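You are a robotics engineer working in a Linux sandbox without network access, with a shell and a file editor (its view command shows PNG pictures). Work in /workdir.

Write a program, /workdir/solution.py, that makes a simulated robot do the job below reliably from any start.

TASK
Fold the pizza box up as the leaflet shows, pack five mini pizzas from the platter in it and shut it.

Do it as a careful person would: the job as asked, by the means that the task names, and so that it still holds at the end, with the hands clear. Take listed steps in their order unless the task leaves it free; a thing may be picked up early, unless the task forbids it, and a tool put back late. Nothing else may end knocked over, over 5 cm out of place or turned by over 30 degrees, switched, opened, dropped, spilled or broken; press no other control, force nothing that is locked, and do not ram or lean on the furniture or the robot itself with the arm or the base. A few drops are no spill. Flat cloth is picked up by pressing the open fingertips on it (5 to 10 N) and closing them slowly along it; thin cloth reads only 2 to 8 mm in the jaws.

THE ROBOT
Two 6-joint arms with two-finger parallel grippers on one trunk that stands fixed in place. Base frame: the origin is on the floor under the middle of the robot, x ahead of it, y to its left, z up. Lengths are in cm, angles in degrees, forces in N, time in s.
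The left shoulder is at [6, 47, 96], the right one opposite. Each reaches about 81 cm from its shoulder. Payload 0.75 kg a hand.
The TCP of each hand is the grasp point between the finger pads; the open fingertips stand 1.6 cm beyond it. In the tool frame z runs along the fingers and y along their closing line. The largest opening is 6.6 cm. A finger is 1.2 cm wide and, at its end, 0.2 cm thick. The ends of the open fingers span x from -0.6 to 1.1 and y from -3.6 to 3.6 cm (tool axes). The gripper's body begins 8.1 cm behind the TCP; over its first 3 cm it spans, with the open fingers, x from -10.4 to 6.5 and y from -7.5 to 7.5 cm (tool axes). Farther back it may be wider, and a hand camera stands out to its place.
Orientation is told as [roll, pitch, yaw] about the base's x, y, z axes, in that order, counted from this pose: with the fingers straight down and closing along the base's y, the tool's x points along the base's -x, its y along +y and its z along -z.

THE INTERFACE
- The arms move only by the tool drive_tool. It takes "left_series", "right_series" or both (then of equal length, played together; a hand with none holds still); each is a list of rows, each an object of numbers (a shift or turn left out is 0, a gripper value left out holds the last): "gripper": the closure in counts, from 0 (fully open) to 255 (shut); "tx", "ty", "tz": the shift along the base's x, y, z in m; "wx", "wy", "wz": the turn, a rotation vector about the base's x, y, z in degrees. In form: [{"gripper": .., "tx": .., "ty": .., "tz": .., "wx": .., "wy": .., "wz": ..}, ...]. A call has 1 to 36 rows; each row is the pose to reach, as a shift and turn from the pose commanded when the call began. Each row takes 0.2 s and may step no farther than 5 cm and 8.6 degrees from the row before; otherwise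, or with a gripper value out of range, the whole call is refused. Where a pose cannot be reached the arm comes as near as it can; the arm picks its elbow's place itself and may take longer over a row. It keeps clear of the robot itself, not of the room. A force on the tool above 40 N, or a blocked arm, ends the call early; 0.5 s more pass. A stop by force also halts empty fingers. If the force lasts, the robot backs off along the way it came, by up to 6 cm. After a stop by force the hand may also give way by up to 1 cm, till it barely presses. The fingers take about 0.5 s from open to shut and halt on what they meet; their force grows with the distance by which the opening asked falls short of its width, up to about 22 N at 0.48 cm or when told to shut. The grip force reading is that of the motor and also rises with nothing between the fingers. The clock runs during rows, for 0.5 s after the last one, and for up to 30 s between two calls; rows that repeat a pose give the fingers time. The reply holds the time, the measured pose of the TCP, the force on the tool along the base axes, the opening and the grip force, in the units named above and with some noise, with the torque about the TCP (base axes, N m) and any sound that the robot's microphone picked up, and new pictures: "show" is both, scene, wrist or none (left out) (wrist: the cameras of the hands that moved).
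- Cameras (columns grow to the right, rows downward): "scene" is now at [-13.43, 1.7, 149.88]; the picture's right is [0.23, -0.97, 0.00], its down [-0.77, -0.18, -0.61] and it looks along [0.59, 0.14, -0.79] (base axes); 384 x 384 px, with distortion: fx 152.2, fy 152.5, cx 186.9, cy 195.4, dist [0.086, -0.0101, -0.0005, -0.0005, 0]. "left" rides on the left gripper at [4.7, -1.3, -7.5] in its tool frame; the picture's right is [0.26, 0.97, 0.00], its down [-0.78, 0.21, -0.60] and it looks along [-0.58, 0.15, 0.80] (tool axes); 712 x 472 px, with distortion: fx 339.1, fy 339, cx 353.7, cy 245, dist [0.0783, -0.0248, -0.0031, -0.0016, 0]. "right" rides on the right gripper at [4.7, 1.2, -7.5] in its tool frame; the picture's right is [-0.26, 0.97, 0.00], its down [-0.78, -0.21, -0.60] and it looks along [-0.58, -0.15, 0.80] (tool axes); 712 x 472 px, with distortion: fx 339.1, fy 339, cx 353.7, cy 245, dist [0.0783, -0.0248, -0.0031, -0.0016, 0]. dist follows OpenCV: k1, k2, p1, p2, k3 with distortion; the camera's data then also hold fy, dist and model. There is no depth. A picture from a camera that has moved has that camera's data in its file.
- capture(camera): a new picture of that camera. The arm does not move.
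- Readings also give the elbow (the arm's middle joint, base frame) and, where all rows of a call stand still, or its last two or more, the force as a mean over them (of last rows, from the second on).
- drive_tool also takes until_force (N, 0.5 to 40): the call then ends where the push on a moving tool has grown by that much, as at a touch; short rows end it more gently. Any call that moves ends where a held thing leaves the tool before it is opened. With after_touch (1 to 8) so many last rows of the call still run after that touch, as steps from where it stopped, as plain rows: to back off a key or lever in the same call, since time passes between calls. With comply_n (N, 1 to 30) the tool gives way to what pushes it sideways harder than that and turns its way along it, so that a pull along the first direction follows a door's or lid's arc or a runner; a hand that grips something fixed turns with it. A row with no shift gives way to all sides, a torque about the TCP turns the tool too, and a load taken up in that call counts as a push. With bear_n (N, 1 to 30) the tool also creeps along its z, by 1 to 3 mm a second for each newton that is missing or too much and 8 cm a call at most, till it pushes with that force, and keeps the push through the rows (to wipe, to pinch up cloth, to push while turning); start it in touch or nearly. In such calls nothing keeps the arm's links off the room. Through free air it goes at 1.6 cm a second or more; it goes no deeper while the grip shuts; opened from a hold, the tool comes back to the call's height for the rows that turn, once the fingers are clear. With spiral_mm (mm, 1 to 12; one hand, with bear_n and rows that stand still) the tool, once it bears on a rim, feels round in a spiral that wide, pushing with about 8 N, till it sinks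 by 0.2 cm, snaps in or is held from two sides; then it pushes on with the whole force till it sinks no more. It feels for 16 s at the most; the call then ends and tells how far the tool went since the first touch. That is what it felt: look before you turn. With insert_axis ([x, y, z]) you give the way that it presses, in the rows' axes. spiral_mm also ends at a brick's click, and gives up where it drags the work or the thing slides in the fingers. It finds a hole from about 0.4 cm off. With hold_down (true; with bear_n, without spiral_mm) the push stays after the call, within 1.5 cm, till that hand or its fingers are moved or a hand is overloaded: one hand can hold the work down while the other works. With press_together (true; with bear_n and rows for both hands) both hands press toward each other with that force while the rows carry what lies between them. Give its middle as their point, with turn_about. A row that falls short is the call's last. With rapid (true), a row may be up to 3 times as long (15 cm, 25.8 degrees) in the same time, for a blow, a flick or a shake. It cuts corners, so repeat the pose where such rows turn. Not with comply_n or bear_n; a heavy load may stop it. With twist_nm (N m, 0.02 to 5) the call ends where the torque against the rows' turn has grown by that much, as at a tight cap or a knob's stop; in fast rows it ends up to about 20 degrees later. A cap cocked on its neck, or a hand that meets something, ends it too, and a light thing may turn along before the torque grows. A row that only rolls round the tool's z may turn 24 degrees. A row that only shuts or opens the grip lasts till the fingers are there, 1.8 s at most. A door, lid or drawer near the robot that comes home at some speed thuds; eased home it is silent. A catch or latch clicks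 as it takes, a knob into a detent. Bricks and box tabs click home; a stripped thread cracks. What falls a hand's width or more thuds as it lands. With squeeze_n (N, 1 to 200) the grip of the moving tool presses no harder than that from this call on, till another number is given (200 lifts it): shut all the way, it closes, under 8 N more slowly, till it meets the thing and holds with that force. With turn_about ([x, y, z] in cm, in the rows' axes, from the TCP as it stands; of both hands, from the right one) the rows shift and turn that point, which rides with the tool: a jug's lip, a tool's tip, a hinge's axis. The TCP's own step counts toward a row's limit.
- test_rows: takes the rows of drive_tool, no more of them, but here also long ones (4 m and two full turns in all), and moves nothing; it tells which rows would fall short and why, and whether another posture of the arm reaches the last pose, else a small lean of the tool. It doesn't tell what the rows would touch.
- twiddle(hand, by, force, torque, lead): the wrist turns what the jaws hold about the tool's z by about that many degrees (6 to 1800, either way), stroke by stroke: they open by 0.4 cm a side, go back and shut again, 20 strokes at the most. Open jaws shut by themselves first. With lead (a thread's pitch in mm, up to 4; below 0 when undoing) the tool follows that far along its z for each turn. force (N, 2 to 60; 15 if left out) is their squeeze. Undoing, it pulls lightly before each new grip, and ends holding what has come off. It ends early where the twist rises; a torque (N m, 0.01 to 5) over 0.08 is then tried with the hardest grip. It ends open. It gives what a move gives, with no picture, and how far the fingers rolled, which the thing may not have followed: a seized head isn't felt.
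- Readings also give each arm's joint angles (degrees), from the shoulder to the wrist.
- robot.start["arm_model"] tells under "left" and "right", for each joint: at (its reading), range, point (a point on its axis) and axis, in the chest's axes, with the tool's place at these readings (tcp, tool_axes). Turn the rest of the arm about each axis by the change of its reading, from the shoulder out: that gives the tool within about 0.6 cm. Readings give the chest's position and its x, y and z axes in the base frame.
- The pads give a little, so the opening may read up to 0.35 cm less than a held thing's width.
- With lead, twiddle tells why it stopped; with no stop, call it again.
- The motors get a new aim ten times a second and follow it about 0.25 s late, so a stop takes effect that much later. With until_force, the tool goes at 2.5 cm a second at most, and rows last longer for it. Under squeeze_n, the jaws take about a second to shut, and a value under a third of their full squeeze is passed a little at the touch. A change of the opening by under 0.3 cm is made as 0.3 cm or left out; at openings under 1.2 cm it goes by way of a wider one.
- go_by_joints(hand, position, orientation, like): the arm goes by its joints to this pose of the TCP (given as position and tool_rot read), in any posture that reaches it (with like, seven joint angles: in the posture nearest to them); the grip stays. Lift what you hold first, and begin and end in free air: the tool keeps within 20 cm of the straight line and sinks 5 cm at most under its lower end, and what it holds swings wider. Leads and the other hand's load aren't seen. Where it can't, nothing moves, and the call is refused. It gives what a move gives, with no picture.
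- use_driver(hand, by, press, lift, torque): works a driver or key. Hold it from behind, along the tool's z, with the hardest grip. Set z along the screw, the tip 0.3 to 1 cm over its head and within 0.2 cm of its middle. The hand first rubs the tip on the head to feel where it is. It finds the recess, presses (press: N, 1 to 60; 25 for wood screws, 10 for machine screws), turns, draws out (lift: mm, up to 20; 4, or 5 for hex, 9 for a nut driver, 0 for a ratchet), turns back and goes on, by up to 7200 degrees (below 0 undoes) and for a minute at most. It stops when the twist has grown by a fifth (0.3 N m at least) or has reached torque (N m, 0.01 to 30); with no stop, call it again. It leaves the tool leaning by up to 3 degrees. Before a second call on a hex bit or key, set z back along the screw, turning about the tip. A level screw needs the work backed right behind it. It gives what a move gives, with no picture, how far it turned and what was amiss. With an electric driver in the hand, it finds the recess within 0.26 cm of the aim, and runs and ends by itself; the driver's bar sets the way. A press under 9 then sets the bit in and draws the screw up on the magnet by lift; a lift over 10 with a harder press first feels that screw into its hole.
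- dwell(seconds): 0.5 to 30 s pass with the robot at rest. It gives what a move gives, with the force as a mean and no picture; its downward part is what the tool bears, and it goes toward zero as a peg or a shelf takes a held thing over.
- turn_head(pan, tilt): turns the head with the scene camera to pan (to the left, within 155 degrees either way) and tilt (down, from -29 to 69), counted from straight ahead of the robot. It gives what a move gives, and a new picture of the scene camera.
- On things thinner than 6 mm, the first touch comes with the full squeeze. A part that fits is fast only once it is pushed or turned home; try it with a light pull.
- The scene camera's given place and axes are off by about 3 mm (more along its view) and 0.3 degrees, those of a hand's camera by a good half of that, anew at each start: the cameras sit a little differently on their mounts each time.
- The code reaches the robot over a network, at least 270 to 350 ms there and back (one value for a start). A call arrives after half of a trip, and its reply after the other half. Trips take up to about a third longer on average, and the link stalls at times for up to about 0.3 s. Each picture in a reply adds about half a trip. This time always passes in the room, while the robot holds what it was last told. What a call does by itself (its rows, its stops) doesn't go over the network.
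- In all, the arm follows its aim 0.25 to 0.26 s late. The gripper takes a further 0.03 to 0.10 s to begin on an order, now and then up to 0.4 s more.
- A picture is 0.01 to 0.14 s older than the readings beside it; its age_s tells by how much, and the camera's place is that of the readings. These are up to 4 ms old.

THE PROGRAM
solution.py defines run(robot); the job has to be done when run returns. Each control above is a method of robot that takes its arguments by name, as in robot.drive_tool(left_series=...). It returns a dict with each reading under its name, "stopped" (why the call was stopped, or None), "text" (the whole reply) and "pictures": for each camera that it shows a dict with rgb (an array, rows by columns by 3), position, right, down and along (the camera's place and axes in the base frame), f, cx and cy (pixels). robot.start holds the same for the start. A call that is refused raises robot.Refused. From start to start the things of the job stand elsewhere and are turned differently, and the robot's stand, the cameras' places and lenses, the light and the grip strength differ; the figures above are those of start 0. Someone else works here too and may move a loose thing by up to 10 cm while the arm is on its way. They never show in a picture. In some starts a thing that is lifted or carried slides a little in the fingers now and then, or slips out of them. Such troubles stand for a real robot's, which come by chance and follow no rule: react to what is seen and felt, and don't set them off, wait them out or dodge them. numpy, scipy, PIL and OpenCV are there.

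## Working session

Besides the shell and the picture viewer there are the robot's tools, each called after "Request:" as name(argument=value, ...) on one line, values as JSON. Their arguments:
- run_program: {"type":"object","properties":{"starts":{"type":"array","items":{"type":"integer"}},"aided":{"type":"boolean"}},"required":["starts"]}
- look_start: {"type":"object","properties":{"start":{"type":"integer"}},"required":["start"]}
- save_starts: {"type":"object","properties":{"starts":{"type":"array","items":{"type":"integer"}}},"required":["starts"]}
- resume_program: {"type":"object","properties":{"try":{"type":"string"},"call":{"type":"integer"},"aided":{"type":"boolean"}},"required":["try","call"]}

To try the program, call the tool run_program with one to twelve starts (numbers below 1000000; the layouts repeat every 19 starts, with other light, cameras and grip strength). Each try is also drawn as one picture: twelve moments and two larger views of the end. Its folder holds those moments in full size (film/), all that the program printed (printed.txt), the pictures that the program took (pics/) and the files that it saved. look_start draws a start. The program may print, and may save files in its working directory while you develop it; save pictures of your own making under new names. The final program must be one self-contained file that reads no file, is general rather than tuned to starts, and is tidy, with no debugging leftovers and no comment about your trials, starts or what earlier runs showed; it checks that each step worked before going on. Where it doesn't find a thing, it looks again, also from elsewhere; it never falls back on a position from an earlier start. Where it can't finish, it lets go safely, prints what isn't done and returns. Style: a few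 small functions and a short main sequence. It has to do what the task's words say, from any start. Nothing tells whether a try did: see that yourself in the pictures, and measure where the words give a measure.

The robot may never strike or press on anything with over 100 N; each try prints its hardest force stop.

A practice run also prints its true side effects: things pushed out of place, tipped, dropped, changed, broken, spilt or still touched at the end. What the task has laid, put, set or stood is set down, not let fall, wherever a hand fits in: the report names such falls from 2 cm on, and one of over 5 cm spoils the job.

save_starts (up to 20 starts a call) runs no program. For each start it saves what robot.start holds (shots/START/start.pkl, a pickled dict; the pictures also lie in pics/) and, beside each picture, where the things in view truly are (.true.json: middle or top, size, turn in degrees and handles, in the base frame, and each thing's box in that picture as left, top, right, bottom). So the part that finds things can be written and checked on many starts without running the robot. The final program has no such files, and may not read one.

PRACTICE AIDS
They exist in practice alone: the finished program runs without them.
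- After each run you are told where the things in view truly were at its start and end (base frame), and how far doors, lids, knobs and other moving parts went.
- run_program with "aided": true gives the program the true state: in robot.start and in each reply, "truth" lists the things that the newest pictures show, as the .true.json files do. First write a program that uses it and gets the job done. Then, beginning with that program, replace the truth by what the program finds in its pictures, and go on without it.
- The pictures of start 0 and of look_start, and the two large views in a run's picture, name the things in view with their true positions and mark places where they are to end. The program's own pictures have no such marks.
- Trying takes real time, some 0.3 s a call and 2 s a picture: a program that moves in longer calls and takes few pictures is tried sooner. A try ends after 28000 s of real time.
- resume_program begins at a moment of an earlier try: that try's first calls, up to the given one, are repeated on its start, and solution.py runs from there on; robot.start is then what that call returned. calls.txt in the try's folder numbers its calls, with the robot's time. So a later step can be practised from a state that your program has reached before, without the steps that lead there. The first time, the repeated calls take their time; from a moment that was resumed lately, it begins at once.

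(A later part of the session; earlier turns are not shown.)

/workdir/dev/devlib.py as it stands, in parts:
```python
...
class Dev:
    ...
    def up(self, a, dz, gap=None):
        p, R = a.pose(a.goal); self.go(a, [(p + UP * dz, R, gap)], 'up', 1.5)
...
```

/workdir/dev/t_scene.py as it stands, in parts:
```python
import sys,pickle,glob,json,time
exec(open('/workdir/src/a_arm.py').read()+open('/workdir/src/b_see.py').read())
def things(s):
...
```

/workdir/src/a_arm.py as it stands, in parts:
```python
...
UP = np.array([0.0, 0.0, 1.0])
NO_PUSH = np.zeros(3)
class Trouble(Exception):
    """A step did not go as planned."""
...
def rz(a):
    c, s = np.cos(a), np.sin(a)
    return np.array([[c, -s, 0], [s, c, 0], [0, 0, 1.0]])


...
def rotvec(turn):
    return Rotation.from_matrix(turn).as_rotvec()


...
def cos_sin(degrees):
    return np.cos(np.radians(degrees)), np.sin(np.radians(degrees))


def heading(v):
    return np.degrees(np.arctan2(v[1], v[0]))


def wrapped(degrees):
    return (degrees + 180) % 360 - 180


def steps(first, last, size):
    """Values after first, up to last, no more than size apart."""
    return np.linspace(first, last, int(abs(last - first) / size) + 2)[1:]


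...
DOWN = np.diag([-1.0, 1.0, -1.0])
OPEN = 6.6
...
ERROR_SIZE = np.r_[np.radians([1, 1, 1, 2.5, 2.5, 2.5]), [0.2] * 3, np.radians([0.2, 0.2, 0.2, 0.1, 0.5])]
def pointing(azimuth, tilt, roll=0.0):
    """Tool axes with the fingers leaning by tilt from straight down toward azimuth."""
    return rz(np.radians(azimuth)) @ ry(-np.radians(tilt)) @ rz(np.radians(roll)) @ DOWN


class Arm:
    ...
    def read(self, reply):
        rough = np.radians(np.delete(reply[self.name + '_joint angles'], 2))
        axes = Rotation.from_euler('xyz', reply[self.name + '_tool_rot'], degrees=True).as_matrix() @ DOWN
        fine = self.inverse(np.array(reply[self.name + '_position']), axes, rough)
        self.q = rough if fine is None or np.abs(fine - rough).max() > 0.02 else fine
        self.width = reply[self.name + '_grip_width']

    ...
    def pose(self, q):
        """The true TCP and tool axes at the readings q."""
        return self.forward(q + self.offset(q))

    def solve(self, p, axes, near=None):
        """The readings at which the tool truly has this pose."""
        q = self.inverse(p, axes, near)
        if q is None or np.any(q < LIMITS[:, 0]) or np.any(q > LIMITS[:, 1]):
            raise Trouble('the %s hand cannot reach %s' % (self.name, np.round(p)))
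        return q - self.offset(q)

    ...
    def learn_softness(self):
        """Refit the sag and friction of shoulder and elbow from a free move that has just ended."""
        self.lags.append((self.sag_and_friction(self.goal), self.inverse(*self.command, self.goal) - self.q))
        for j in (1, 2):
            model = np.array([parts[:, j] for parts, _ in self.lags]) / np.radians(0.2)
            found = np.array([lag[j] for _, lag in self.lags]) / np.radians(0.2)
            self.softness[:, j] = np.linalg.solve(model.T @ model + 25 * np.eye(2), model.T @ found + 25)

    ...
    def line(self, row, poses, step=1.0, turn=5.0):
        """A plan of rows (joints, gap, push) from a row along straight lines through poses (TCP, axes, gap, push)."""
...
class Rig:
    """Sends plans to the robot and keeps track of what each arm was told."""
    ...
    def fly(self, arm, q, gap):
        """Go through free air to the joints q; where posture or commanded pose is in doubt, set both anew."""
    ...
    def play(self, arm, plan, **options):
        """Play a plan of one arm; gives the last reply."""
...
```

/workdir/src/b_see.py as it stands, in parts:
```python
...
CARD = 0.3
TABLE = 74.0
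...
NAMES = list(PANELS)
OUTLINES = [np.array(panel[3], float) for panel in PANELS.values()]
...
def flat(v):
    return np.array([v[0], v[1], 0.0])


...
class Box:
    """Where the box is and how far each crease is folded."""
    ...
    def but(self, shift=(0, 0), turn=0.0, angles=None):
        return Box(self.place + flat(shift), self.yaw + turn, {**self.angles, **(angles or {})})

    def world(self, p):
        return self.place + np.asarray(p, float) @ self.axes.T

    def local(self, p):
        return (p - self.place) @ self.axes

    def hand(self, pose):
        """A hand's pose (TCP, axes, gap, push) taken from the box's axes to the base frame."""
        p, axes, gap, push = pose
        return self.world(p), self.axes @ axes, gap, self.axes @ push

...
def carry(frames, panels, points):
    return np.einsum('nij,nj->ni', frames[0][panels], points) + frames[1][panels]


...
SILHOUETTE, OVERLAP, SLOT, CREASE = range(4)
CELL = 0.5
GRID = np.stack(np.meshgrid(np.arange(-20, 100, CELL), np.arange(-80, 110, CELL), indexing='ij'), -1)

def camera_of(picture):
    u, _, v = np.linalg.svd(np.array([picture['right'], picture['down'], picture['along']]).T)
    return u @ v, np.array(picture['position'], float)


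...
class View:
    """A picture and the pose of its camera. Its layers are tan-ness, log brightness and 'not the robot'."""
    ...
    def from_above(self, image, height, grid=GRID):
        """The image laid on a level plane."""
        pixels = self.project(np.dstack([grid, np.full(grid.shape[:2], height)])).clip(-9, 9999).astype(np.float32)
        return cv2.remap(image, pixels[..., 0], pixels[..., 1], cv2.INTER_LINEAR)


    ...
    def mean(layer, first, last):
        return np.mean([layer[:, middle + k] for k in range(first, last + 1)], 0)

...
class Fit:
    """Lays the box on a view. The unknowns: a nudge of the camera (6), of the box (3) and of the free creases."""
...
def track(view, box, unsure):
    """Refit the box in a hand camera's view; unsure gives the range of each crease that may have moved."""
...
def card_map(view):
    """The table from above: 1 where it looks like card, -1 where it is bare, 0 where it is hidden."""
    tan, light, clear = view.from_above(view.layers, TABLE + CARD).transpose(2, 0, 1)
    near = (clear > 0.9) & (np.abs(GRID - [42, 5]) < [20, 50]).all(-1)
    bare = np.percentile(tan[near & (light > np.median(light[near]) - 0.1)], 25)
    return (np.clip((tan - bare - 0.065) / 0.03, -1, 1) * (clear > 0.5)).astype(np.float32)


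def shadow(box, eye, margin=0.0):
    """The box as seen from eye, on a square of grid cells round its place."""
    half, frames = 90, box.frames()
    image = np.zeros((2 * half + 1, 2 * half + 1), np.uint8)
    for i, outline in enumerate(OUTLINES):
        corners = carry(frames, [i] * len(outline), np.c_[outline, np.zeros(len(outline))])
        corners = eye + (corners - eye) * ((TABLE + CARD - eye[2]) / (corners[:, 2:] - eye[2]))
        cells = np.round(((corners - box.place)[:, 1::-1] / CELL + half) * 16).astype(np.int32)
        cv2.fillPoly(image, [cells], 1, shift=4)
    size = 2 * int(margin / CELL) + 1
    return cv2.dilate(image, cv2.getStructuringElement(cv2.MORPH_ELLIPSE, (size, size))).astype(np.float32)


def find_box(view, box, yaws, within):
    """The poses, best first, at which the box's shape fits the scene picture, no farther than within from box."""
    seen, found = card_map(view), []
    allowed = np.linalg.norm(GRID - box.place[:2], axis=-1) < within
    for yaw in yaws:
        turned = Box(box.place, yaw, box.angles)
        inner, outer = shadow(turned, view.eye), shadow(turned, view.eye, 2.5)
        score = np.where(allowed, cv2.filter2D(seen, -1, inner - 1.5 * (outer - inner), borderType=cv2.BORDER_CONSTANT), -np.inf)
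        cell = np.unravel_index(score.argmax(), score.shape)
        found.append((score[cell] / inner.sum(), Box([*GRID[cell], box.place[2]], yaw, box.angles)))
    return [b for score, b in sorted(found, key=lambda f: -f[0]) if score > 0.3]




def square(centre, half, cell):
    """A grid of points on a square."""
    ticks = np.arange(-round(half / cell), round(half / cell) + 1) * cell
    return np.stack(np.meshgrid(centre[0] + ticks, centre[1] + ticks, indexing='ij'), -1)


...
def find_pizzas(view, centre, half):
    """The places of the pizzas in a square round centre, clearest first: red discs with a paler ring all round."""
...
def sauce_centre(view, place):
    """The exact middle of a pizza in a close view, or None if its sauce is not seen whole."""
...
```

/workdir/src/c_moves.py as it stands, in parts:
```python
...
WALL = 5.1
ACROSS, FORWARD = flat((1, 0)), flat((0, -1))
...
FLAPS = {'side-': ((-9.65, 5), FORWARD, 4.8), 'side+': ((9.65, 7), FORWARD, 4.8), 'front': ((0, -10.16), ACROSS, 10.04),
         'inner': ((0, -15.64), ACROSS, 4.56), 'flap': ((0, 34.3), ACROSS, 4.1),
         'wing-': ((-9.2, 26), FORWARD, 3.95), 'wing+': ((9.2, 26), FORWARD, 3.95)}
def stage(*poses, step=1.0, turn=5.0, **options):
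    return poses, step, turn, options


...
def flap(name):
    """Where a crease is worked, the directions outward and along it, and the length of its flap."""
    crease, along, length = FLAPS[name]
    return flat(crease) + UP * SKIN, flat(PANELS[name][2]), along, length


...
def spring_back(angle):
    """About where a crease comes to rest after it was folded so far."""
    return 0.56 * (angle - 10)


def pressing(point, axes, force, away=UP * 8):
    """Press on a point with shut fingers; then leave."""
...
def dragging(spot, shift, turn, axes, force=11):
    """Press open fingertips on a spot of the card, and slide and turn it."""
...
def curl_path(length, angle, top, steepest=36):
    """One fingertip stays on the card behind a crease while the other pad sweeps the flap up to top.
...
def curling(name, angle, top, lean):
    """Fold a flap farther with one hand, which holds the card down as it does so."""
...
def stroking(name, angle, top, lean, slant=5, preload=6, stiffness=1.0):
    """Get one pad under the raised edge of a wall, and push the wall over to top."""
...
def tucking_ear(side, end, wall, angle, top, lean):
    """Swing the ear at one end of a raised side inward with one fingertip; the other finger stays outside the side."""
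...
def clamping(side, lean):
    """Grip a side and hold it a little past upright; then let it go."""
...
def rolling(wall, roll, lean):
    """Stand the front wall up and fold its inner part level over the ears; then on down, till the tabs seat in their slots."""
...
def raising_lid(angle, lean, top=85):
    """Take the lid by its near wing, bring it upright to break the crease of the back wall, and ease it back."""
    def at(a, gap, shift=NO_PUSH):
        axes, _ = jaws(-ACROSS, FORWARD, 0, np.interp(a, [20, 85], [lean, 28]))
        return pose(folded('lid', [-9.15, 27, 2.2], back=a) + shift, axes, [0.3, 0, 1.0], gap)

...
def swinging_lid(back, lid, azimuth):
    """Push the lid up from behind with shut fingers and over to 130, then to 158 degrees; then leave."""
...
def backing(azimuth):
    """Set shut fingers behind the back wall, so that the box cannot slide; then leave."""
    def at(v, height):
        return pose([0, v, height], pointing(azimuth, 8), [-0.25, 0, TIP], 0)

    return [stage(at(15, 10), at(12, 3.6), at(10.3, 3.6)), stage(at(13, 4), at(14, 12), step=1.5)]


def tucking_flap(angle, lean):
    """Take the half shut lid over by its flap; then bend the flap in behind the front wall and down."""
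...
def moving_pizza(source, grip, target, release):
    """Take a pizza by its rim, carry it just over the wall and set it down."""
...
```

```bash
cd /workdir; python3 - <<'E'
s=open('src/c_moves.py').read()
s=s.replace("np.interp(a, [20, 85], [lean, 28]))","lean - np.interp(a, [20, 85], [0, 28]))")
open('src/c_moves.py','w').write(s)
E
cat > src/d_bench.py <<'E'
# ---------------------------------------------------------------- the robot at the table

HEAD_AIMS = (5, 55), (-20, 58), (30, 58)


class Bench:
    """Does movements, and keeps its idea of the box up to date."""

    def __init__(self, robot):
        self.robot, self.rig = robot, Rig(robot)
        self.left, self.right = self.rig.arms
        self.box, self.guesses = Box([40, 10, TABLE], 0), [{}]
        self.todo = {arm: [] for arm in self.rig.arms}

    def azimuth(self, arm, point):
        """The direction from a shoulder to a point, both in the box's axes."""
        return heading(point - self.box.local(arm.shoulder))

    def plan(self, arm, stages):
        p, axes, gap, _ = self.box.hand(stages[0][0][0])
        plans, row = [], (arm.solve(p, axes), gap, NO_PUSH)
        for poses, step, turn, options in stages:
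            plans.append((arm.line(row, map(self.box.hand, poses), step, turn), options))
            row = plans[-1][0][-1]
        return plans

    def begin(self, arm, movements):
        """Fly to the start of the first of these movements that the arm can follow to its end."""
        self.finish(arm)
        for stages in movements:
            try:
                self.todo[arm] = self.plan(arm, stages)
            except Trouble:
                continue
            return self.rig.fly(arm, *self.todo[arm][0][0][0][:2])
        raise Trouble("out of the %s hand's reach" % arm.name)

    def go_on(self, arm, count=1):
        """Play the next stages of the arm's movement."""
        for _ in range(count):
            plan, options = self.todo[arm].pop(0)
            reply = self.rig.play(arm, plan, **options)
        return reply

    def finish(self, arm):
        return self.go_on(arm, len(self.todo[arm])) if self.todo[arm] else None

    def do(self, arm, movements):
        self.begin(arm, movements)
        return self.finish(arm)

    def hold(self, arm, v, force, tilt):
        """Hold the base down with one hand, until that hand is given something else to do."""
        point = np.array([0, v, CARD])
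        if not self.todo[arm]:
            self.begin(arm, (pressing(point, pointing(self.azimuth(arm, point) + 10 * arm.sign, tilt + more), force) for more in (0, 5, 10)))
            self.go_on(arm)

    def park(self, *arms):
        for arm in arms:
            self.finish(arm)
            self.rig.fly(arm, arm.solve(np.array([30, -32 * arm.sign, 102]), DOWN), OPEN)

    def let_go(self):
        """Give up the present movements: open both hands and lift them straight up."""
        for arm in self.rig.arms:
            self.todo[arm], (p, axes) = [], arm.pose(arm.goal)
            lifts = [0.3] * 4 + list(steps(0.3, max(TABLE + 15 - p[2], 1), 3))
            for count in range(len(lifts), 0, -1):
                try:
                    plan = arm.line((arm.goal, OPEN, NO_PUSH), [(p + UP * h, axes, OPEN, NO_PUSH) for h in lifts[:count]], 1.5)
                    self.rig.play(arm, plan, squeeze_n=200)
                    break
                except Trouble:
                    continue

    def photograph(self, arm, poses):
        """A picture of the hand camera from the first of these poses that the arm reaches."""
        return self.do(arm, ([stage(p, show='wrist')] for p in poses))['pictures'][arm.name]

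    def view(self, arm, target, distance, tilt=20, swing=0):
        """A view of a point of the box, just ahead of the fingertips."""
        azimuth = self.azimuth(arm, target) + swing
        picture = self.photograph(arm, (pose(target, pointing(azimuth, tilt + more), [-2, 0, distance], OPEN) for more in (0, 10, 20, -10)))
        return View(picture, *arm.camera(picture, arm.q))

    def overview(self, attempt=0):
        """A view of the whole table from the head."""
        pan, tilt = HEAD_AIMS[attempt % len(HEAD_AIMS)]
        picture = self.robot.turn_head(pan=pan, tilt=tilt)['pictures']['scene']
        return View(picture, *camera_of(picture))

    def expect(self, *guesses):
        """Note how creases may be after the next movement: each guess gives for some a likely, lowest and highest angle."""
        self.guesses = guesses

    def guessed(self, guess):
        return self.box.but(angles={name: likely for name, (likely, _, _) in guess.items()})

    def look(self, arm, target, distance=18, tilt=20):
        """Measure the box's place, and the creases that may have moved, with a hand camera."""
        for farther, swing in ((0, 0), (6, -20 * arm.sign), (4, 20 * arm.sign)):
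            view = self.view(arm, np.array(target, float), distance + farther, tilt, swing)
            fit = max((track(view, self.guessed(guess), {name: angles[1:] for name, angles in guess.items()}) for guess in self.guesses),
                      key=lambda fit: fit.count)
            if fit.good:
                self.box, self.guesses = fit.box, [{}]
                return view
        raise Trouble('the box is not where it was')

    def search(self, turn, within):
        """Find the box roughly with the head camera, turned and shifted by no more than this."""
        self.park(*self.rig.arms)
        for attempt in range(len(HEAD_AIMS)):
            view = self.overview(attempt)
            box = find_box(view, self.guessed(self.guesses[0]), self.box.yaw + np.arange(-turn, turn, 3), within)
            if box:
                self.box = Box(box.place, box.yaw, self.box.angles)
                return view
        raise Trouble('the box is nowhere to be seen')

    def insist(self, aim, done, action, tries=4):
        """Repeat an action till it has had its effect; after trouble, let go and find the box anew."""
        for attempt in range(tries):
            if done():
                return
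            try:
                action(attempt)
            except Trouble as trouble:
                print('Trying again to %s: %s' % (aim, trouble))
                self.let_go()
                self.search(45, 16)
                self.look(self.left, (0, 8, 0), 24)
        if not done():
            raise Trouble('could not ' + aim)


# ---------------------------------------------------------------- getting ready

SHOTS = (0, 14, 19, 15, 0), (6, 8, 14, 10, 60), (-6, 6, 14, 20, -50), (3, 2, 9, 35, 15), (2, 10, 12, 5, 110), (-3, 10, 16, 25, -20)
WORK_X, PACK_X = 41.5, 39.5
TURNING_PLACE = np.array([29.0, 48.0])
MIDDLE = np.array([0, 8.0, 0])


def take_shots(bench, arm):
    """Pictures of the flat blank with the wrist in many postures."""
    shots, end = [], np.sign(bench.box.local(arm.shoulder)[1])
    for u, v, height, tilt, roll in SHOTS:
        point = np.array([u, v * end, height])
        axes = (pointing(bench.azimuth(arm, point), tilt + more, -roll * arm.sign) for more in (0, 10, 20, 30))
        picture = bench.photograph(arm, (pose(point, a, np.zeros(3), OPEN) for a in axes))
        shots.append((arm, arm.q, picture))
        arm.learn_softness()
    bench.park(arm)
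    return shots


def fit_arms(arms, sights, box):
    """Set the arms' errors so that all sights of the box agree; gives the box and each sight's misfit."""
    def placed(x):
        return Box(box.place + x[:3], box.yaw + x[3])

    def misfits(x):
        moved = placed(x)
        for arm, error in zip(arms, x[4:].reshape(len(arms), -1)):
            arm.error = error
        for arm, q, picture, fit in sights:
            axes, eye = arm.camera(picture, q)
            turn = rotvec(box.axes @ moved.axes.T @ axes @ fit.view.axes.T)
            spread = fit.covariance[:6, :6] + np.diag([np.radians(0.08)] * 3 + [0.04] * 3) ** 2
            yield np.linalg.solve(np.linalg.cholesky(spread), np.r_[turn, box.world(moved.local(eye)) - fit.view.eye] - fit.nudge)

    size = np.r_[2, 2, 0.4, 6, np.tile(ERROR_SIZE, len(arms))]
    best = least_squares(lambda x: np.concatenate([*misfits(x), x / size]), np.zeros(len(size)), loss='soft_l1', f_scale=2.5,
                         x_scale=size, max_nfev=25).x
    return placed(best), np.sqrt(np.mean(np.square(list(misfits(best))), 1))


def calibrate(bench, arms):
    """Learn how far the hands truly are from their readings, with the blank as a target."""
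    for _ in range(3):
        shots = [shot for arm in arms for shot in take_shots(bench, arm)]
        for camera, reaches in (((4, 1.5), (50, 30, 16, 8, 5, 4)), ((2, 1), (24, 12, 6, 4))):
            sights = [(arm, q, picture, Fit(View(picture, *arm.camera(picture, q)), bench.box, camera, (0.001, 0.001), {}, reaches))
                      for arm, q, picture in shots]
            sights = [sight for sight in sights if sight[3].good]
            bench.box, misfit = fit_arms(arms, sights, bench.box) if sights else (bench.box, [])
        if all(sum(sight[0] is arm and miss < 2 for sight, miss in zip(sights, misfit)) >= 5 for arm in arms):
            return
        bench.search(45, 16)
    raise Trouble('could not get a steady sight of the blank')


def free_place(view, box, x, front, first_y):
    """A square pose of the box, as near to the right hand as the platter allows; front is how far its end reaches."""
    cells = np.dstack([GRID, np.full(GRID.shape[:2], box.place[2])])[card_map(view) > 0]
    others = cells[~covers(box, view.eye, cells, 2.5)]
    for y in np.arange(first_y, first_y + 12):
        ahead = others - [x, y, 0]
        if np.sum((np.abs(ahead[:, 0]) < 12) & (ahead[:, 1] > -front - 3) & (ahead[:, 1] < 0)) < 6:
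            break
    return Box([x, y, box.place[2]], 0, box.angles)


def drag(bench, arm, goal, spot, near=(0.8, 2.5), tries=5):
    """Slide the box to a goal, in strokes that turn it by 50 degrees at most."""
    def way():
        return flat(bench.box.local(goal.world(spot)) - spot), wrapped(goal.yaw - bench.box.yaw)

    def stroke(_):
        shift, turn = way()
        turn = np.clip(turn, -50, 50)
        azimuth = (bench.azimuth(arm, spot) + bench.azimuth(arm, spot + shift) - turn) / 2
        bench.do(arm, (dragging(spot, shift, turn, pointing(azimuth, tilt)) for tilt in (12, 20, 28, 35)))
        place = bench.box.world(spot + shift) - rz(np.radians(bench.box.yaw + turn)) @ spot
        bench.box = Box(place, bench.box.yaw + turn, bench.box.angles)
        bench.look(arm, spot * 0.5, 22)

    bench.insist('slide the box into place', lambda: np.linalg.norm(way()[0]) < near[0] and abs(way()[1]) < near[1], stroke, tries)


def lay_out(bench):
    """Find the blank and lay it where both hands can work on it."""
    view = bench.search(180, 60)
    goal = free_place(view, bench.box, WORK_X, 20.2, 6)
    calibrate(bench, [bench.left])
    if abs(bench.box.yaw) > 70:
        for yaw in (bench.box.yaw, 0):
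            place = flat(TURNING_PLACE) + UP * bench.box.place[2] - rz(np.radians(yaw)) @ MIDDLE
            drag(bench, bench.left, Box(place, yaw), MIDDLE, (3, 12), 8)
    drag(bench, bench.left, goal, MIDDLE)
    calibrate(bench, bench.rig.arms)


E
cat > src/e_job.py <<'E'
# ---------------------------------------------------------------- the job

SIDES = {'-': -1, '+': 1}
SPOTS = [(3.9, 4.8), (-3.9, 4.8), (0, 0.1), (3.9, -4.6), (-3.9, -4.6)]
PIZZAS, PIZZA_HEIGHT, PLATTER_HEIGHT = 5, 1.55, 1.2
ROLLED = {'front': 90, 'top': 80, 'inner': 99, 'side-': 90, 'side+': 90, 'front ear-': 90, 'front ear+': 90}
SPRUNG = {'front': (52, 20, 80), 'top': (57, 10, 80), 'side-': (74, 60, 92), 'side+': (74, 60, 92), 'inner': (32, 0, 50),
          'front ear-': (74, 50, 100), 'front ear+': (74, 50, 100)}


def leans(best):
    return best + np.array([0, 8, -8, 16, -16, 24, 32])


def middle_of(bench, name):
    return bench.box.point(name, flat(OUTLINES[NAMES.index(name)].mean(0)))


def curl(bench, arm, name, least, top, lean, crease=None):
    """Curl a flap, again and again, till it rests at least so far up."""
    crease = crease or name

    def once(_):
        angle = bench.box.angles[crease]
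        reached = curl_path(FLAPS[name][2], max(angle, 0), top)[1][-1][2]
        bench.expect({crease: (spring_back(reached if angle > 5 else 28), angle - 6, spring_back(reached) + 20)})
        bench.do(arm, (curling(name, angle, top, lean) for lean in leans(lean)))
        bench.look(arm, flap(name)[0])

    bench.insist('fold the ' + name, lambda: bench.box.angles[crease] >= least, once, 4 + least // 20)


def raise_sides(bench):
    def push_over(name, lean, attempt):
        angle = bench.box.angles[name]
        bench.hold(bench.right, -7, 24, 38)
        bench.expect({name: (73, angle - 4, 95)})
        bench.do(bench.left, (stroking(name, angle, 153 + 3 * attempt, lean) for lean in leans(lean)))
        bench.box = bench.box.but(angles={ear + name[-1]: -7 for ear in ('front ear', 'back ear')})
        bench.look(bench.left, flap(name)[0])

    for name, lean in (('side-', 10), ('side+', 20)):
        curl(bench, bench.left, name, 6, 40, lean)
    for name, lean in (('side-', 20), ('side+', 25)):
        bench.insist('raise the ' + name, lambda: bench.box.angles[name] >= 66, lambda attempt: push_over(name, lean, attempt))


def tuck_ears(bench):
    def tuck(arm, holder, name, end, top, lean):
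        angle, wall, side = bench.box.angles[name], bench.box.angles['side' + name[-1]], SIDES[name[-1]]
        bench.hold(*holder)
        bench.expect({name: (spring_back(top), angle - 6, 110)})
        bench.do(arm, (tucking_ear(side, end, wall, angle, top, lean) for lean in leans(lean)))
        bench.look(arm, (side * 7, end * 7, 2), 16, 12)

    for name, lean in (('back ear+', 20), ('back ear-', 10)):
        bench.insist('tuck the ' + name, lambda: bench.box.angles[name] >= 86,
                     lambda _: tuck(bench.left, (bench.right, -7, 20, 38), name, 1, 178, lean))
    bench.park(bench.left)
    for name, lean in (('front ear-', 15), ('front ear+', 30)):
        bench.park(bench.right) if bench.todo[bench.right] else None
        bench.insist('tuck the ' + name, lambda: bench.box.angles[name] >= 62,
                     lambda attempt: tuck(bench.right, (bench.left, 5, 18, 30), name, -1, 145 + 8 * attempt, lean))


def raise_front(bench):
    def push_over(_):
        bench.hold(bench.left, 5, 18, 30)
        edge = bench.box.point('inner', [0, -20.2, 0]) - flap('front')[0]
        bench.expect({'front': (40, bench.box.angles['front'] - 4, 70)})
        bench.do(bench.right, (stroking('front', heading([-edge[1], edge[2]]), 90, lean, 20, 4, 0.5) for lean in leans(5)))
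        bench.look(bench.right, (0, -12, 2))

    bench.hold(bench.left, 5, 18, 30)
    curl(bench, bench.right, 'inner', 5, 40, 5, 'top')
    bench.insist('raise the front wall', lambda: bench.box.angles['front'] >= 25, push_over)


def roll_front(bench):
    """Roll the inner wall over the front ears. The left hand holds first one side upright, then the other, so that their ears get caught."""
    def clamp(side):
        bench.begin(bench.left, (clamping(side, lean) for lean in leans(25)))
        bench.go_on(bench.left)

    def roll(_):
        angles, bench.rig.heard = bench.box.angles, ''
        bench.expect(SPRUNG)
        clamp(1)
        bench.begin(bench.right, (rolling(angles['front'] - 3, angles['top'] + angles['inner'], lean) for lean in leans(5)))
        bench.go_on(bench.right, 2)
        clamp(-1)
        bench.finish(bench.right)
        bench.park(bench.left)
        rolled = {name: (angle, angle - 2, angle + 2) for name, angle in ROLLED.items()}
        bench.expect(*[rolled] + [SPRUNG] * ('click' not in bench.rig.heard))
        bench.look(bench.right, (0, -6, 2), 18, 12)

    bench.insist('roll the front wall', lambda: bench.box.angles['front'] > 82 and bench.box.angles['inner'] > 80, roll)
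    bench.park(bench.right)


def raise_lid(bench):
    """Fold the lid's wings and flap while it still lies flat, and bring it up. The flap is left springy: that will hold the lid shut."""
    def lift(_):
        bench.hold(bench.right, -4, 15, 25)
        angle = bench.box.angles['back']
        bench.expect({'back': (21, angle - 4, 50)})
        bench.do(bench.left, (raising_lid(angle, lean) for lean in leans(0)))
        bench.look(bench.left, (0, 20, 4), 24)

    curl(bench, bench.left, 'wing+', 88, 178, -15)
    curl(bench, bench.left, 'flap', 45, 105, 5)
    curl(bench, bench.left, 'wing-', 88, 178, 5)
    bench.insist('raise the lid', lambda: bench.box.angles['back'] >= 12, lift)
    bench.park(*bench.rig.arms)


def pizzas_in_box(bench):
    view = bench.look(bench.right, (0, 0, 0), 20, 10)
    found = [bench.box.local(p) for p in find_pizzas(view, bench.box.world([0, 0, CARD + PIZZA_HEIGHT]), 14)]
    return [p for p in found if np.abs(p[:2]).max() < 8.5]


def free_spot(packed):
    """The next place in the box with room for a pizza and the fingers."""
    def room(spot):
        return min([0.3] + [np.linalg.norm(p[:2] - spot - [du, 0]) - need for p in packed for du, need in ((0, 5.4), (-3.1, 3), (3.1, 3))])

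    others = [(u, v) for v in np.linspace(5.2, -4.8, 21) for u in np.linspace(4.4, -4.4, 23)]
    return np.array([*max(SPOTS + others, key=room), CARD + PIZZA_HEIGHT / 2])


def next_pizza(bench):
    """The rough place, in the box's axes, of the nearest pizza that is not yet packed."""
    middle = np.array([42, -18, bench.box.place[2] + PLATTER_HEIGHT + PIZZA_HEIGHT])
    for attempt in range(5):
        if attempt == 1:
            bench.park(bench.right)
        view = bench.overview(attempt) if attempt < 3 else bench.view(bench.right, np.array([0, -20.0 * (attempt - 2), 0]), 30, 5)
        found = [p for p in map(bench.box.local, find_pizzas(view, middle, 36)) if np.abs(p[:2]).max() > 11]
        if found:
            return min(found, key=np.linalg.norm) - UP * PIZZA_HEIGHT / 2
    raise Trouble('no more pizzas to be seen')


def close_sight(bench, source, movements):
    """Hover over a pizza and see where its middle truly is: on the platter, or lower down on the table."""
    arm = bench.right
    bench.begin(arm, movements)
    hover, bench.todo[arm] = bench.todo[arm][0][0][:1], []
    picture = bench.rig.play(arm, hover, show='wrist')['pictures'][arm.name]
    view, rough = View(picture, *arm.camera(picture, arm.q)), bench.box.world(source)
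    for place in sorted(find_pizzas(view, rough + UP * PIZZA_HEIGHT / 2, 12), key=lambda p: np.linalg.norm(p - rough))[:1]:
        ring = place[:2] + 3.6 * np.array([[cos_sin(a) for a in range(0, 360, 10)]])
        tan, _, clear = view.from_above(view.layers, bench.box.place[2] + PLATTER_HEIGHT, ring)[0].T
        top = bench.box.place[2] + PIZZA_HEIGHT + PLATTER_HEIGHT * (np.median(tan[clear > 0.5]) > view.grey + 0.06)
        place = view.eye + (place - view.eye) * (top - view.eye[2]) / (place[2] - view.eye[2])
        exact = sauce_centre(view, place)
        return bench.box.local(place if exact is None else exact) - UP * PIZZA_HEIGHT / 2, exact is not None
    return next_pizza(bench), False


def pack_one(bench, target):
    def movements():
        for tilt in (10, 15, 20, 25, 30, 35):
            yield moving_pizza(source, pointing(bench.azimuth(arm, source) + 20, tilt), target, pointing(82, tilt))

    arm, source = bench.right, next_pizza(bench)
    for _ in range(5):
        aimed, (source, exact) = source, close_sight(bench, source, movements())
        if exact and np.linalg.norm(source - aimed) < 1.5:
            break
    else:
        raise Trouble('no clear sight of a pizza')
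    bench.begin(arm, movements())
    for count in (2, 1):
        bench.go_on(arm, count)
        if arm.width < 3.5:
            print('The pizza is not in the fingers.')
            return bench.let_go()
    bench.finish(arm)


def pack(bench):
    def one_more(_):
        pack_one(bench, free_spot(packed))
        packed[:] = pizzas_in_box(bench)

    goal = free_place(bench.overview(), bench.box, PACK_X, 10.5, -1)
    drag(bench, bench.right, goal, np.array([0, -2.0, 0]), (1.5, 4))
    packed = pizzas_in_box(bench)
    bench.insist('pack all the pizzas', lambda: len(packed) >= PIZZAS, one_more, 12)


def shut(bench):
    left, right = bench.rig.arms

    def lid_guess(back, lid):
        return {'back': (back, back - 8, back + 8), 'lid': (lid, lid - 12, lid + 12)}

    def once(_):
        angles = bench.box.angles
        bench.begin(right, (pressing(np.array([0, -9.9, WALL]), pointing(85 - more, 42), 10, FORWARD * 10 + UP * 4) for more in (0, 10, 20)))
        bench.go_on(right)
        bench.expect(lid_guess(88, 66), lid_guess(50, 40), lid_guess(21, 0))
        bench.begin(left, (swinging_lid(angles['back'], angles['lid'], azimuth) for azimuth in (-75, -65, -55)))
        bench.go_on(left)
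        bench.finish(right)
        bench.go_on(left)
        bench.look(right, (0, -10, 4), 16, 40)
        bench.expect(lid_guess(88, 92), lid_guess(54, 57), lid_guess(70, 70))
        bench.begin(right, (tucking_flap(angles['flap'], lean) for lean in leans(3)))
        bench.go_on(right)
        bench.begin(left, (backing(azimuth) for azimuth in (-80, -65)))
        bench.go_on(left)
        bench.do(right, (pressing(np.array([0, -7, WALL]), pointing(70, tilt), 5) for tilt in (30, 36)))
        bench.park(left)
        bench.box = bench.box.but(angles={'flap': 86})
        bench.look(right, (0, -6, 4), 20, 35)
        if not is_shut():
            bench.box = bench.box.but(angles={'flap': 55})

    def is_shut():
        return bench.box.angles['back'] + bench.box.angles['lid'] > 174

    bench.insist('shut the lid', is_shut, once)


STEPS = lay_out, raise_sides, tuck_ears, raise_front, roll_front, raise_lid, pack, shut


def run(robot):
    bench = Bench(robot)
    for number, step in enumerate(STEPS):
        try:
            step(bench)
        except (Trouble, robot.Refused) as trouble:
            print('Stopped: %s. Not done: %s.' % (trouble, ', '.join(s.__name__.replace('_', ' ') for s in STEPS[number:])))
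            bench.let_go()
            break
    bench.park(*bench.rig.arms)
E
python3 - <<'E'
s=open('/workdir/src/b_see.py').read()
a=s.index("def shadow(box"); b=s.index("def square(")
new='''def shadow(box, eye, margin=0.0):
    """The box as seen from eye, on a square of grid cells round its place."""
    frames, image = box.frames(), np.zeros((2 * HALF + 1, 2 * HALF + 1), np.uint8)
    for i, outline in enumerate(OUTLINES):
        corners = carry(frames, [i] * len(outline), np.c_[outline, np.zeros(len(outline))])
        corners = eye + (corners - eye) * ((TABLE + CARD - eye[2]) / (corners[:, 2:] - eye[2]))
        cells = np.round(((corners - box.place)[:, 1::-1] / CELL + HALF) * 16).astype(np.int32)
        cv2.fillPoly(image, [cells], 1, shift=4)
    size = 2 * int(margin / CELL) + 1
    return cv2.dilate(image, cv2.getStructuringElement(cv2.MORPH_ELLIPSE, (size, size))).astype(np.float32)


def covers(box, eye, points, margin):
    """Which points of the table the box hides from eye."""
    cells = np.round((points - box.place)[:, :2] / CELL + HALF).astype(int).clip(0, 2 * HALF)
    return shadow(box, eye, margin)[cells[:, 0], cells[:, 1]] > 0


def find_box(view, box, yaws, within):
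    """The pose, no farther than within from box, at which its shape fits a view of the table best; None if it fits nowhere."""
    seen, best = card_map(view), (0.4, None)
    allowed = np.linalg.norm(GRID - box.place[:2], axis=-1) < within
    for yaw in yaws:
        turned = Box(box.place, yaw, box.angles)
        inner, outer = shadow(turned, view.eye), shadow(turned, view.eye, 2.5)
        score = cv2.filter2D(seen, -1, (inner - 1.5 * (outer - inner)) / inner.sum(), borderType=cv2.BORDER_CONSTANT) * allowed
        if score.max() > best[0]:
            best = score.max(), Box([*GRID[np.unravel_index(score.argmax(), score.shape)], box.place[2]], yaw, box.angles)
    return best[1]


'''
s=s[:a]+new+s[b:]
s=s.replace("CELL = 0.5\n","CELL, HALF = 0.5, 90\n")
s=s.rstrip('\n')+'\n\n\n'
open('/workdir/src/b_see.py','w').write(s)
s=open('/workdir/src/a_arm.py').read().rstrip('\n')+'\n\n\n'
open('/workdir/src/a_arm.py','w').write(s)
E
cat src/[a-e]_*.py > tmp/prog.py; python3 -c "import sys; sys.path.insert(0,'tmp'); import prog"; wc tmp/prog.py
```

```text
 1390  8888 67718 tmp/prog.py
```

```bash
cd /workdir; ls; ls dev src runs | head -120
```

```text
dev
pics
runs
shots
solution.py
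src
start0
tmp
dev:
an1.py
an2.py
an3.py
an4.py
an5.py
an6.py
an7.py
arm.py
body.py
box.py
build.sh
cam.py
devlib.py
exp1.py
exp10.py
exp11.py
exp12.py
exp13.py
exp14.py
exp15.py
exp16.py
exp17.py
exp18.py
exp19.py
exp2.py
exp20.py
exp21.py
exp22.py
exp23.py
exp24.py
exp25.py
exp3.py
exp4.py
exp5.py
exp6.py
exp7.py
exp8.py
exp9.py
geo0.py
kin.py
logrobot.py
mont.py
newlib.py
prim.py
rd.py
rect0.py
show.sh
t_map.py
t_piz.py
t_scene.py
t_track.py
track.py

runs:
002_start1
003_start12
004_start12
005_start12
005_start15
006_start15
007_start15
008_start15
009_start15
010_start12
011_start12
012_start12
013_start12
014_start12
015_start12
016_start12
017_start12
018_start12
019_start12
020_start12
021_start12
022_start12
023_start12
024_start12
025_start12
026_start12
027_start12
028_start12
029_start12
030_start12
031_start12
032_start12
033_start12
034_start12
035_start12
036_start12

src:
a_arm.py
b_see.py
c_moves.py
d_bench.py
e_job.py
```

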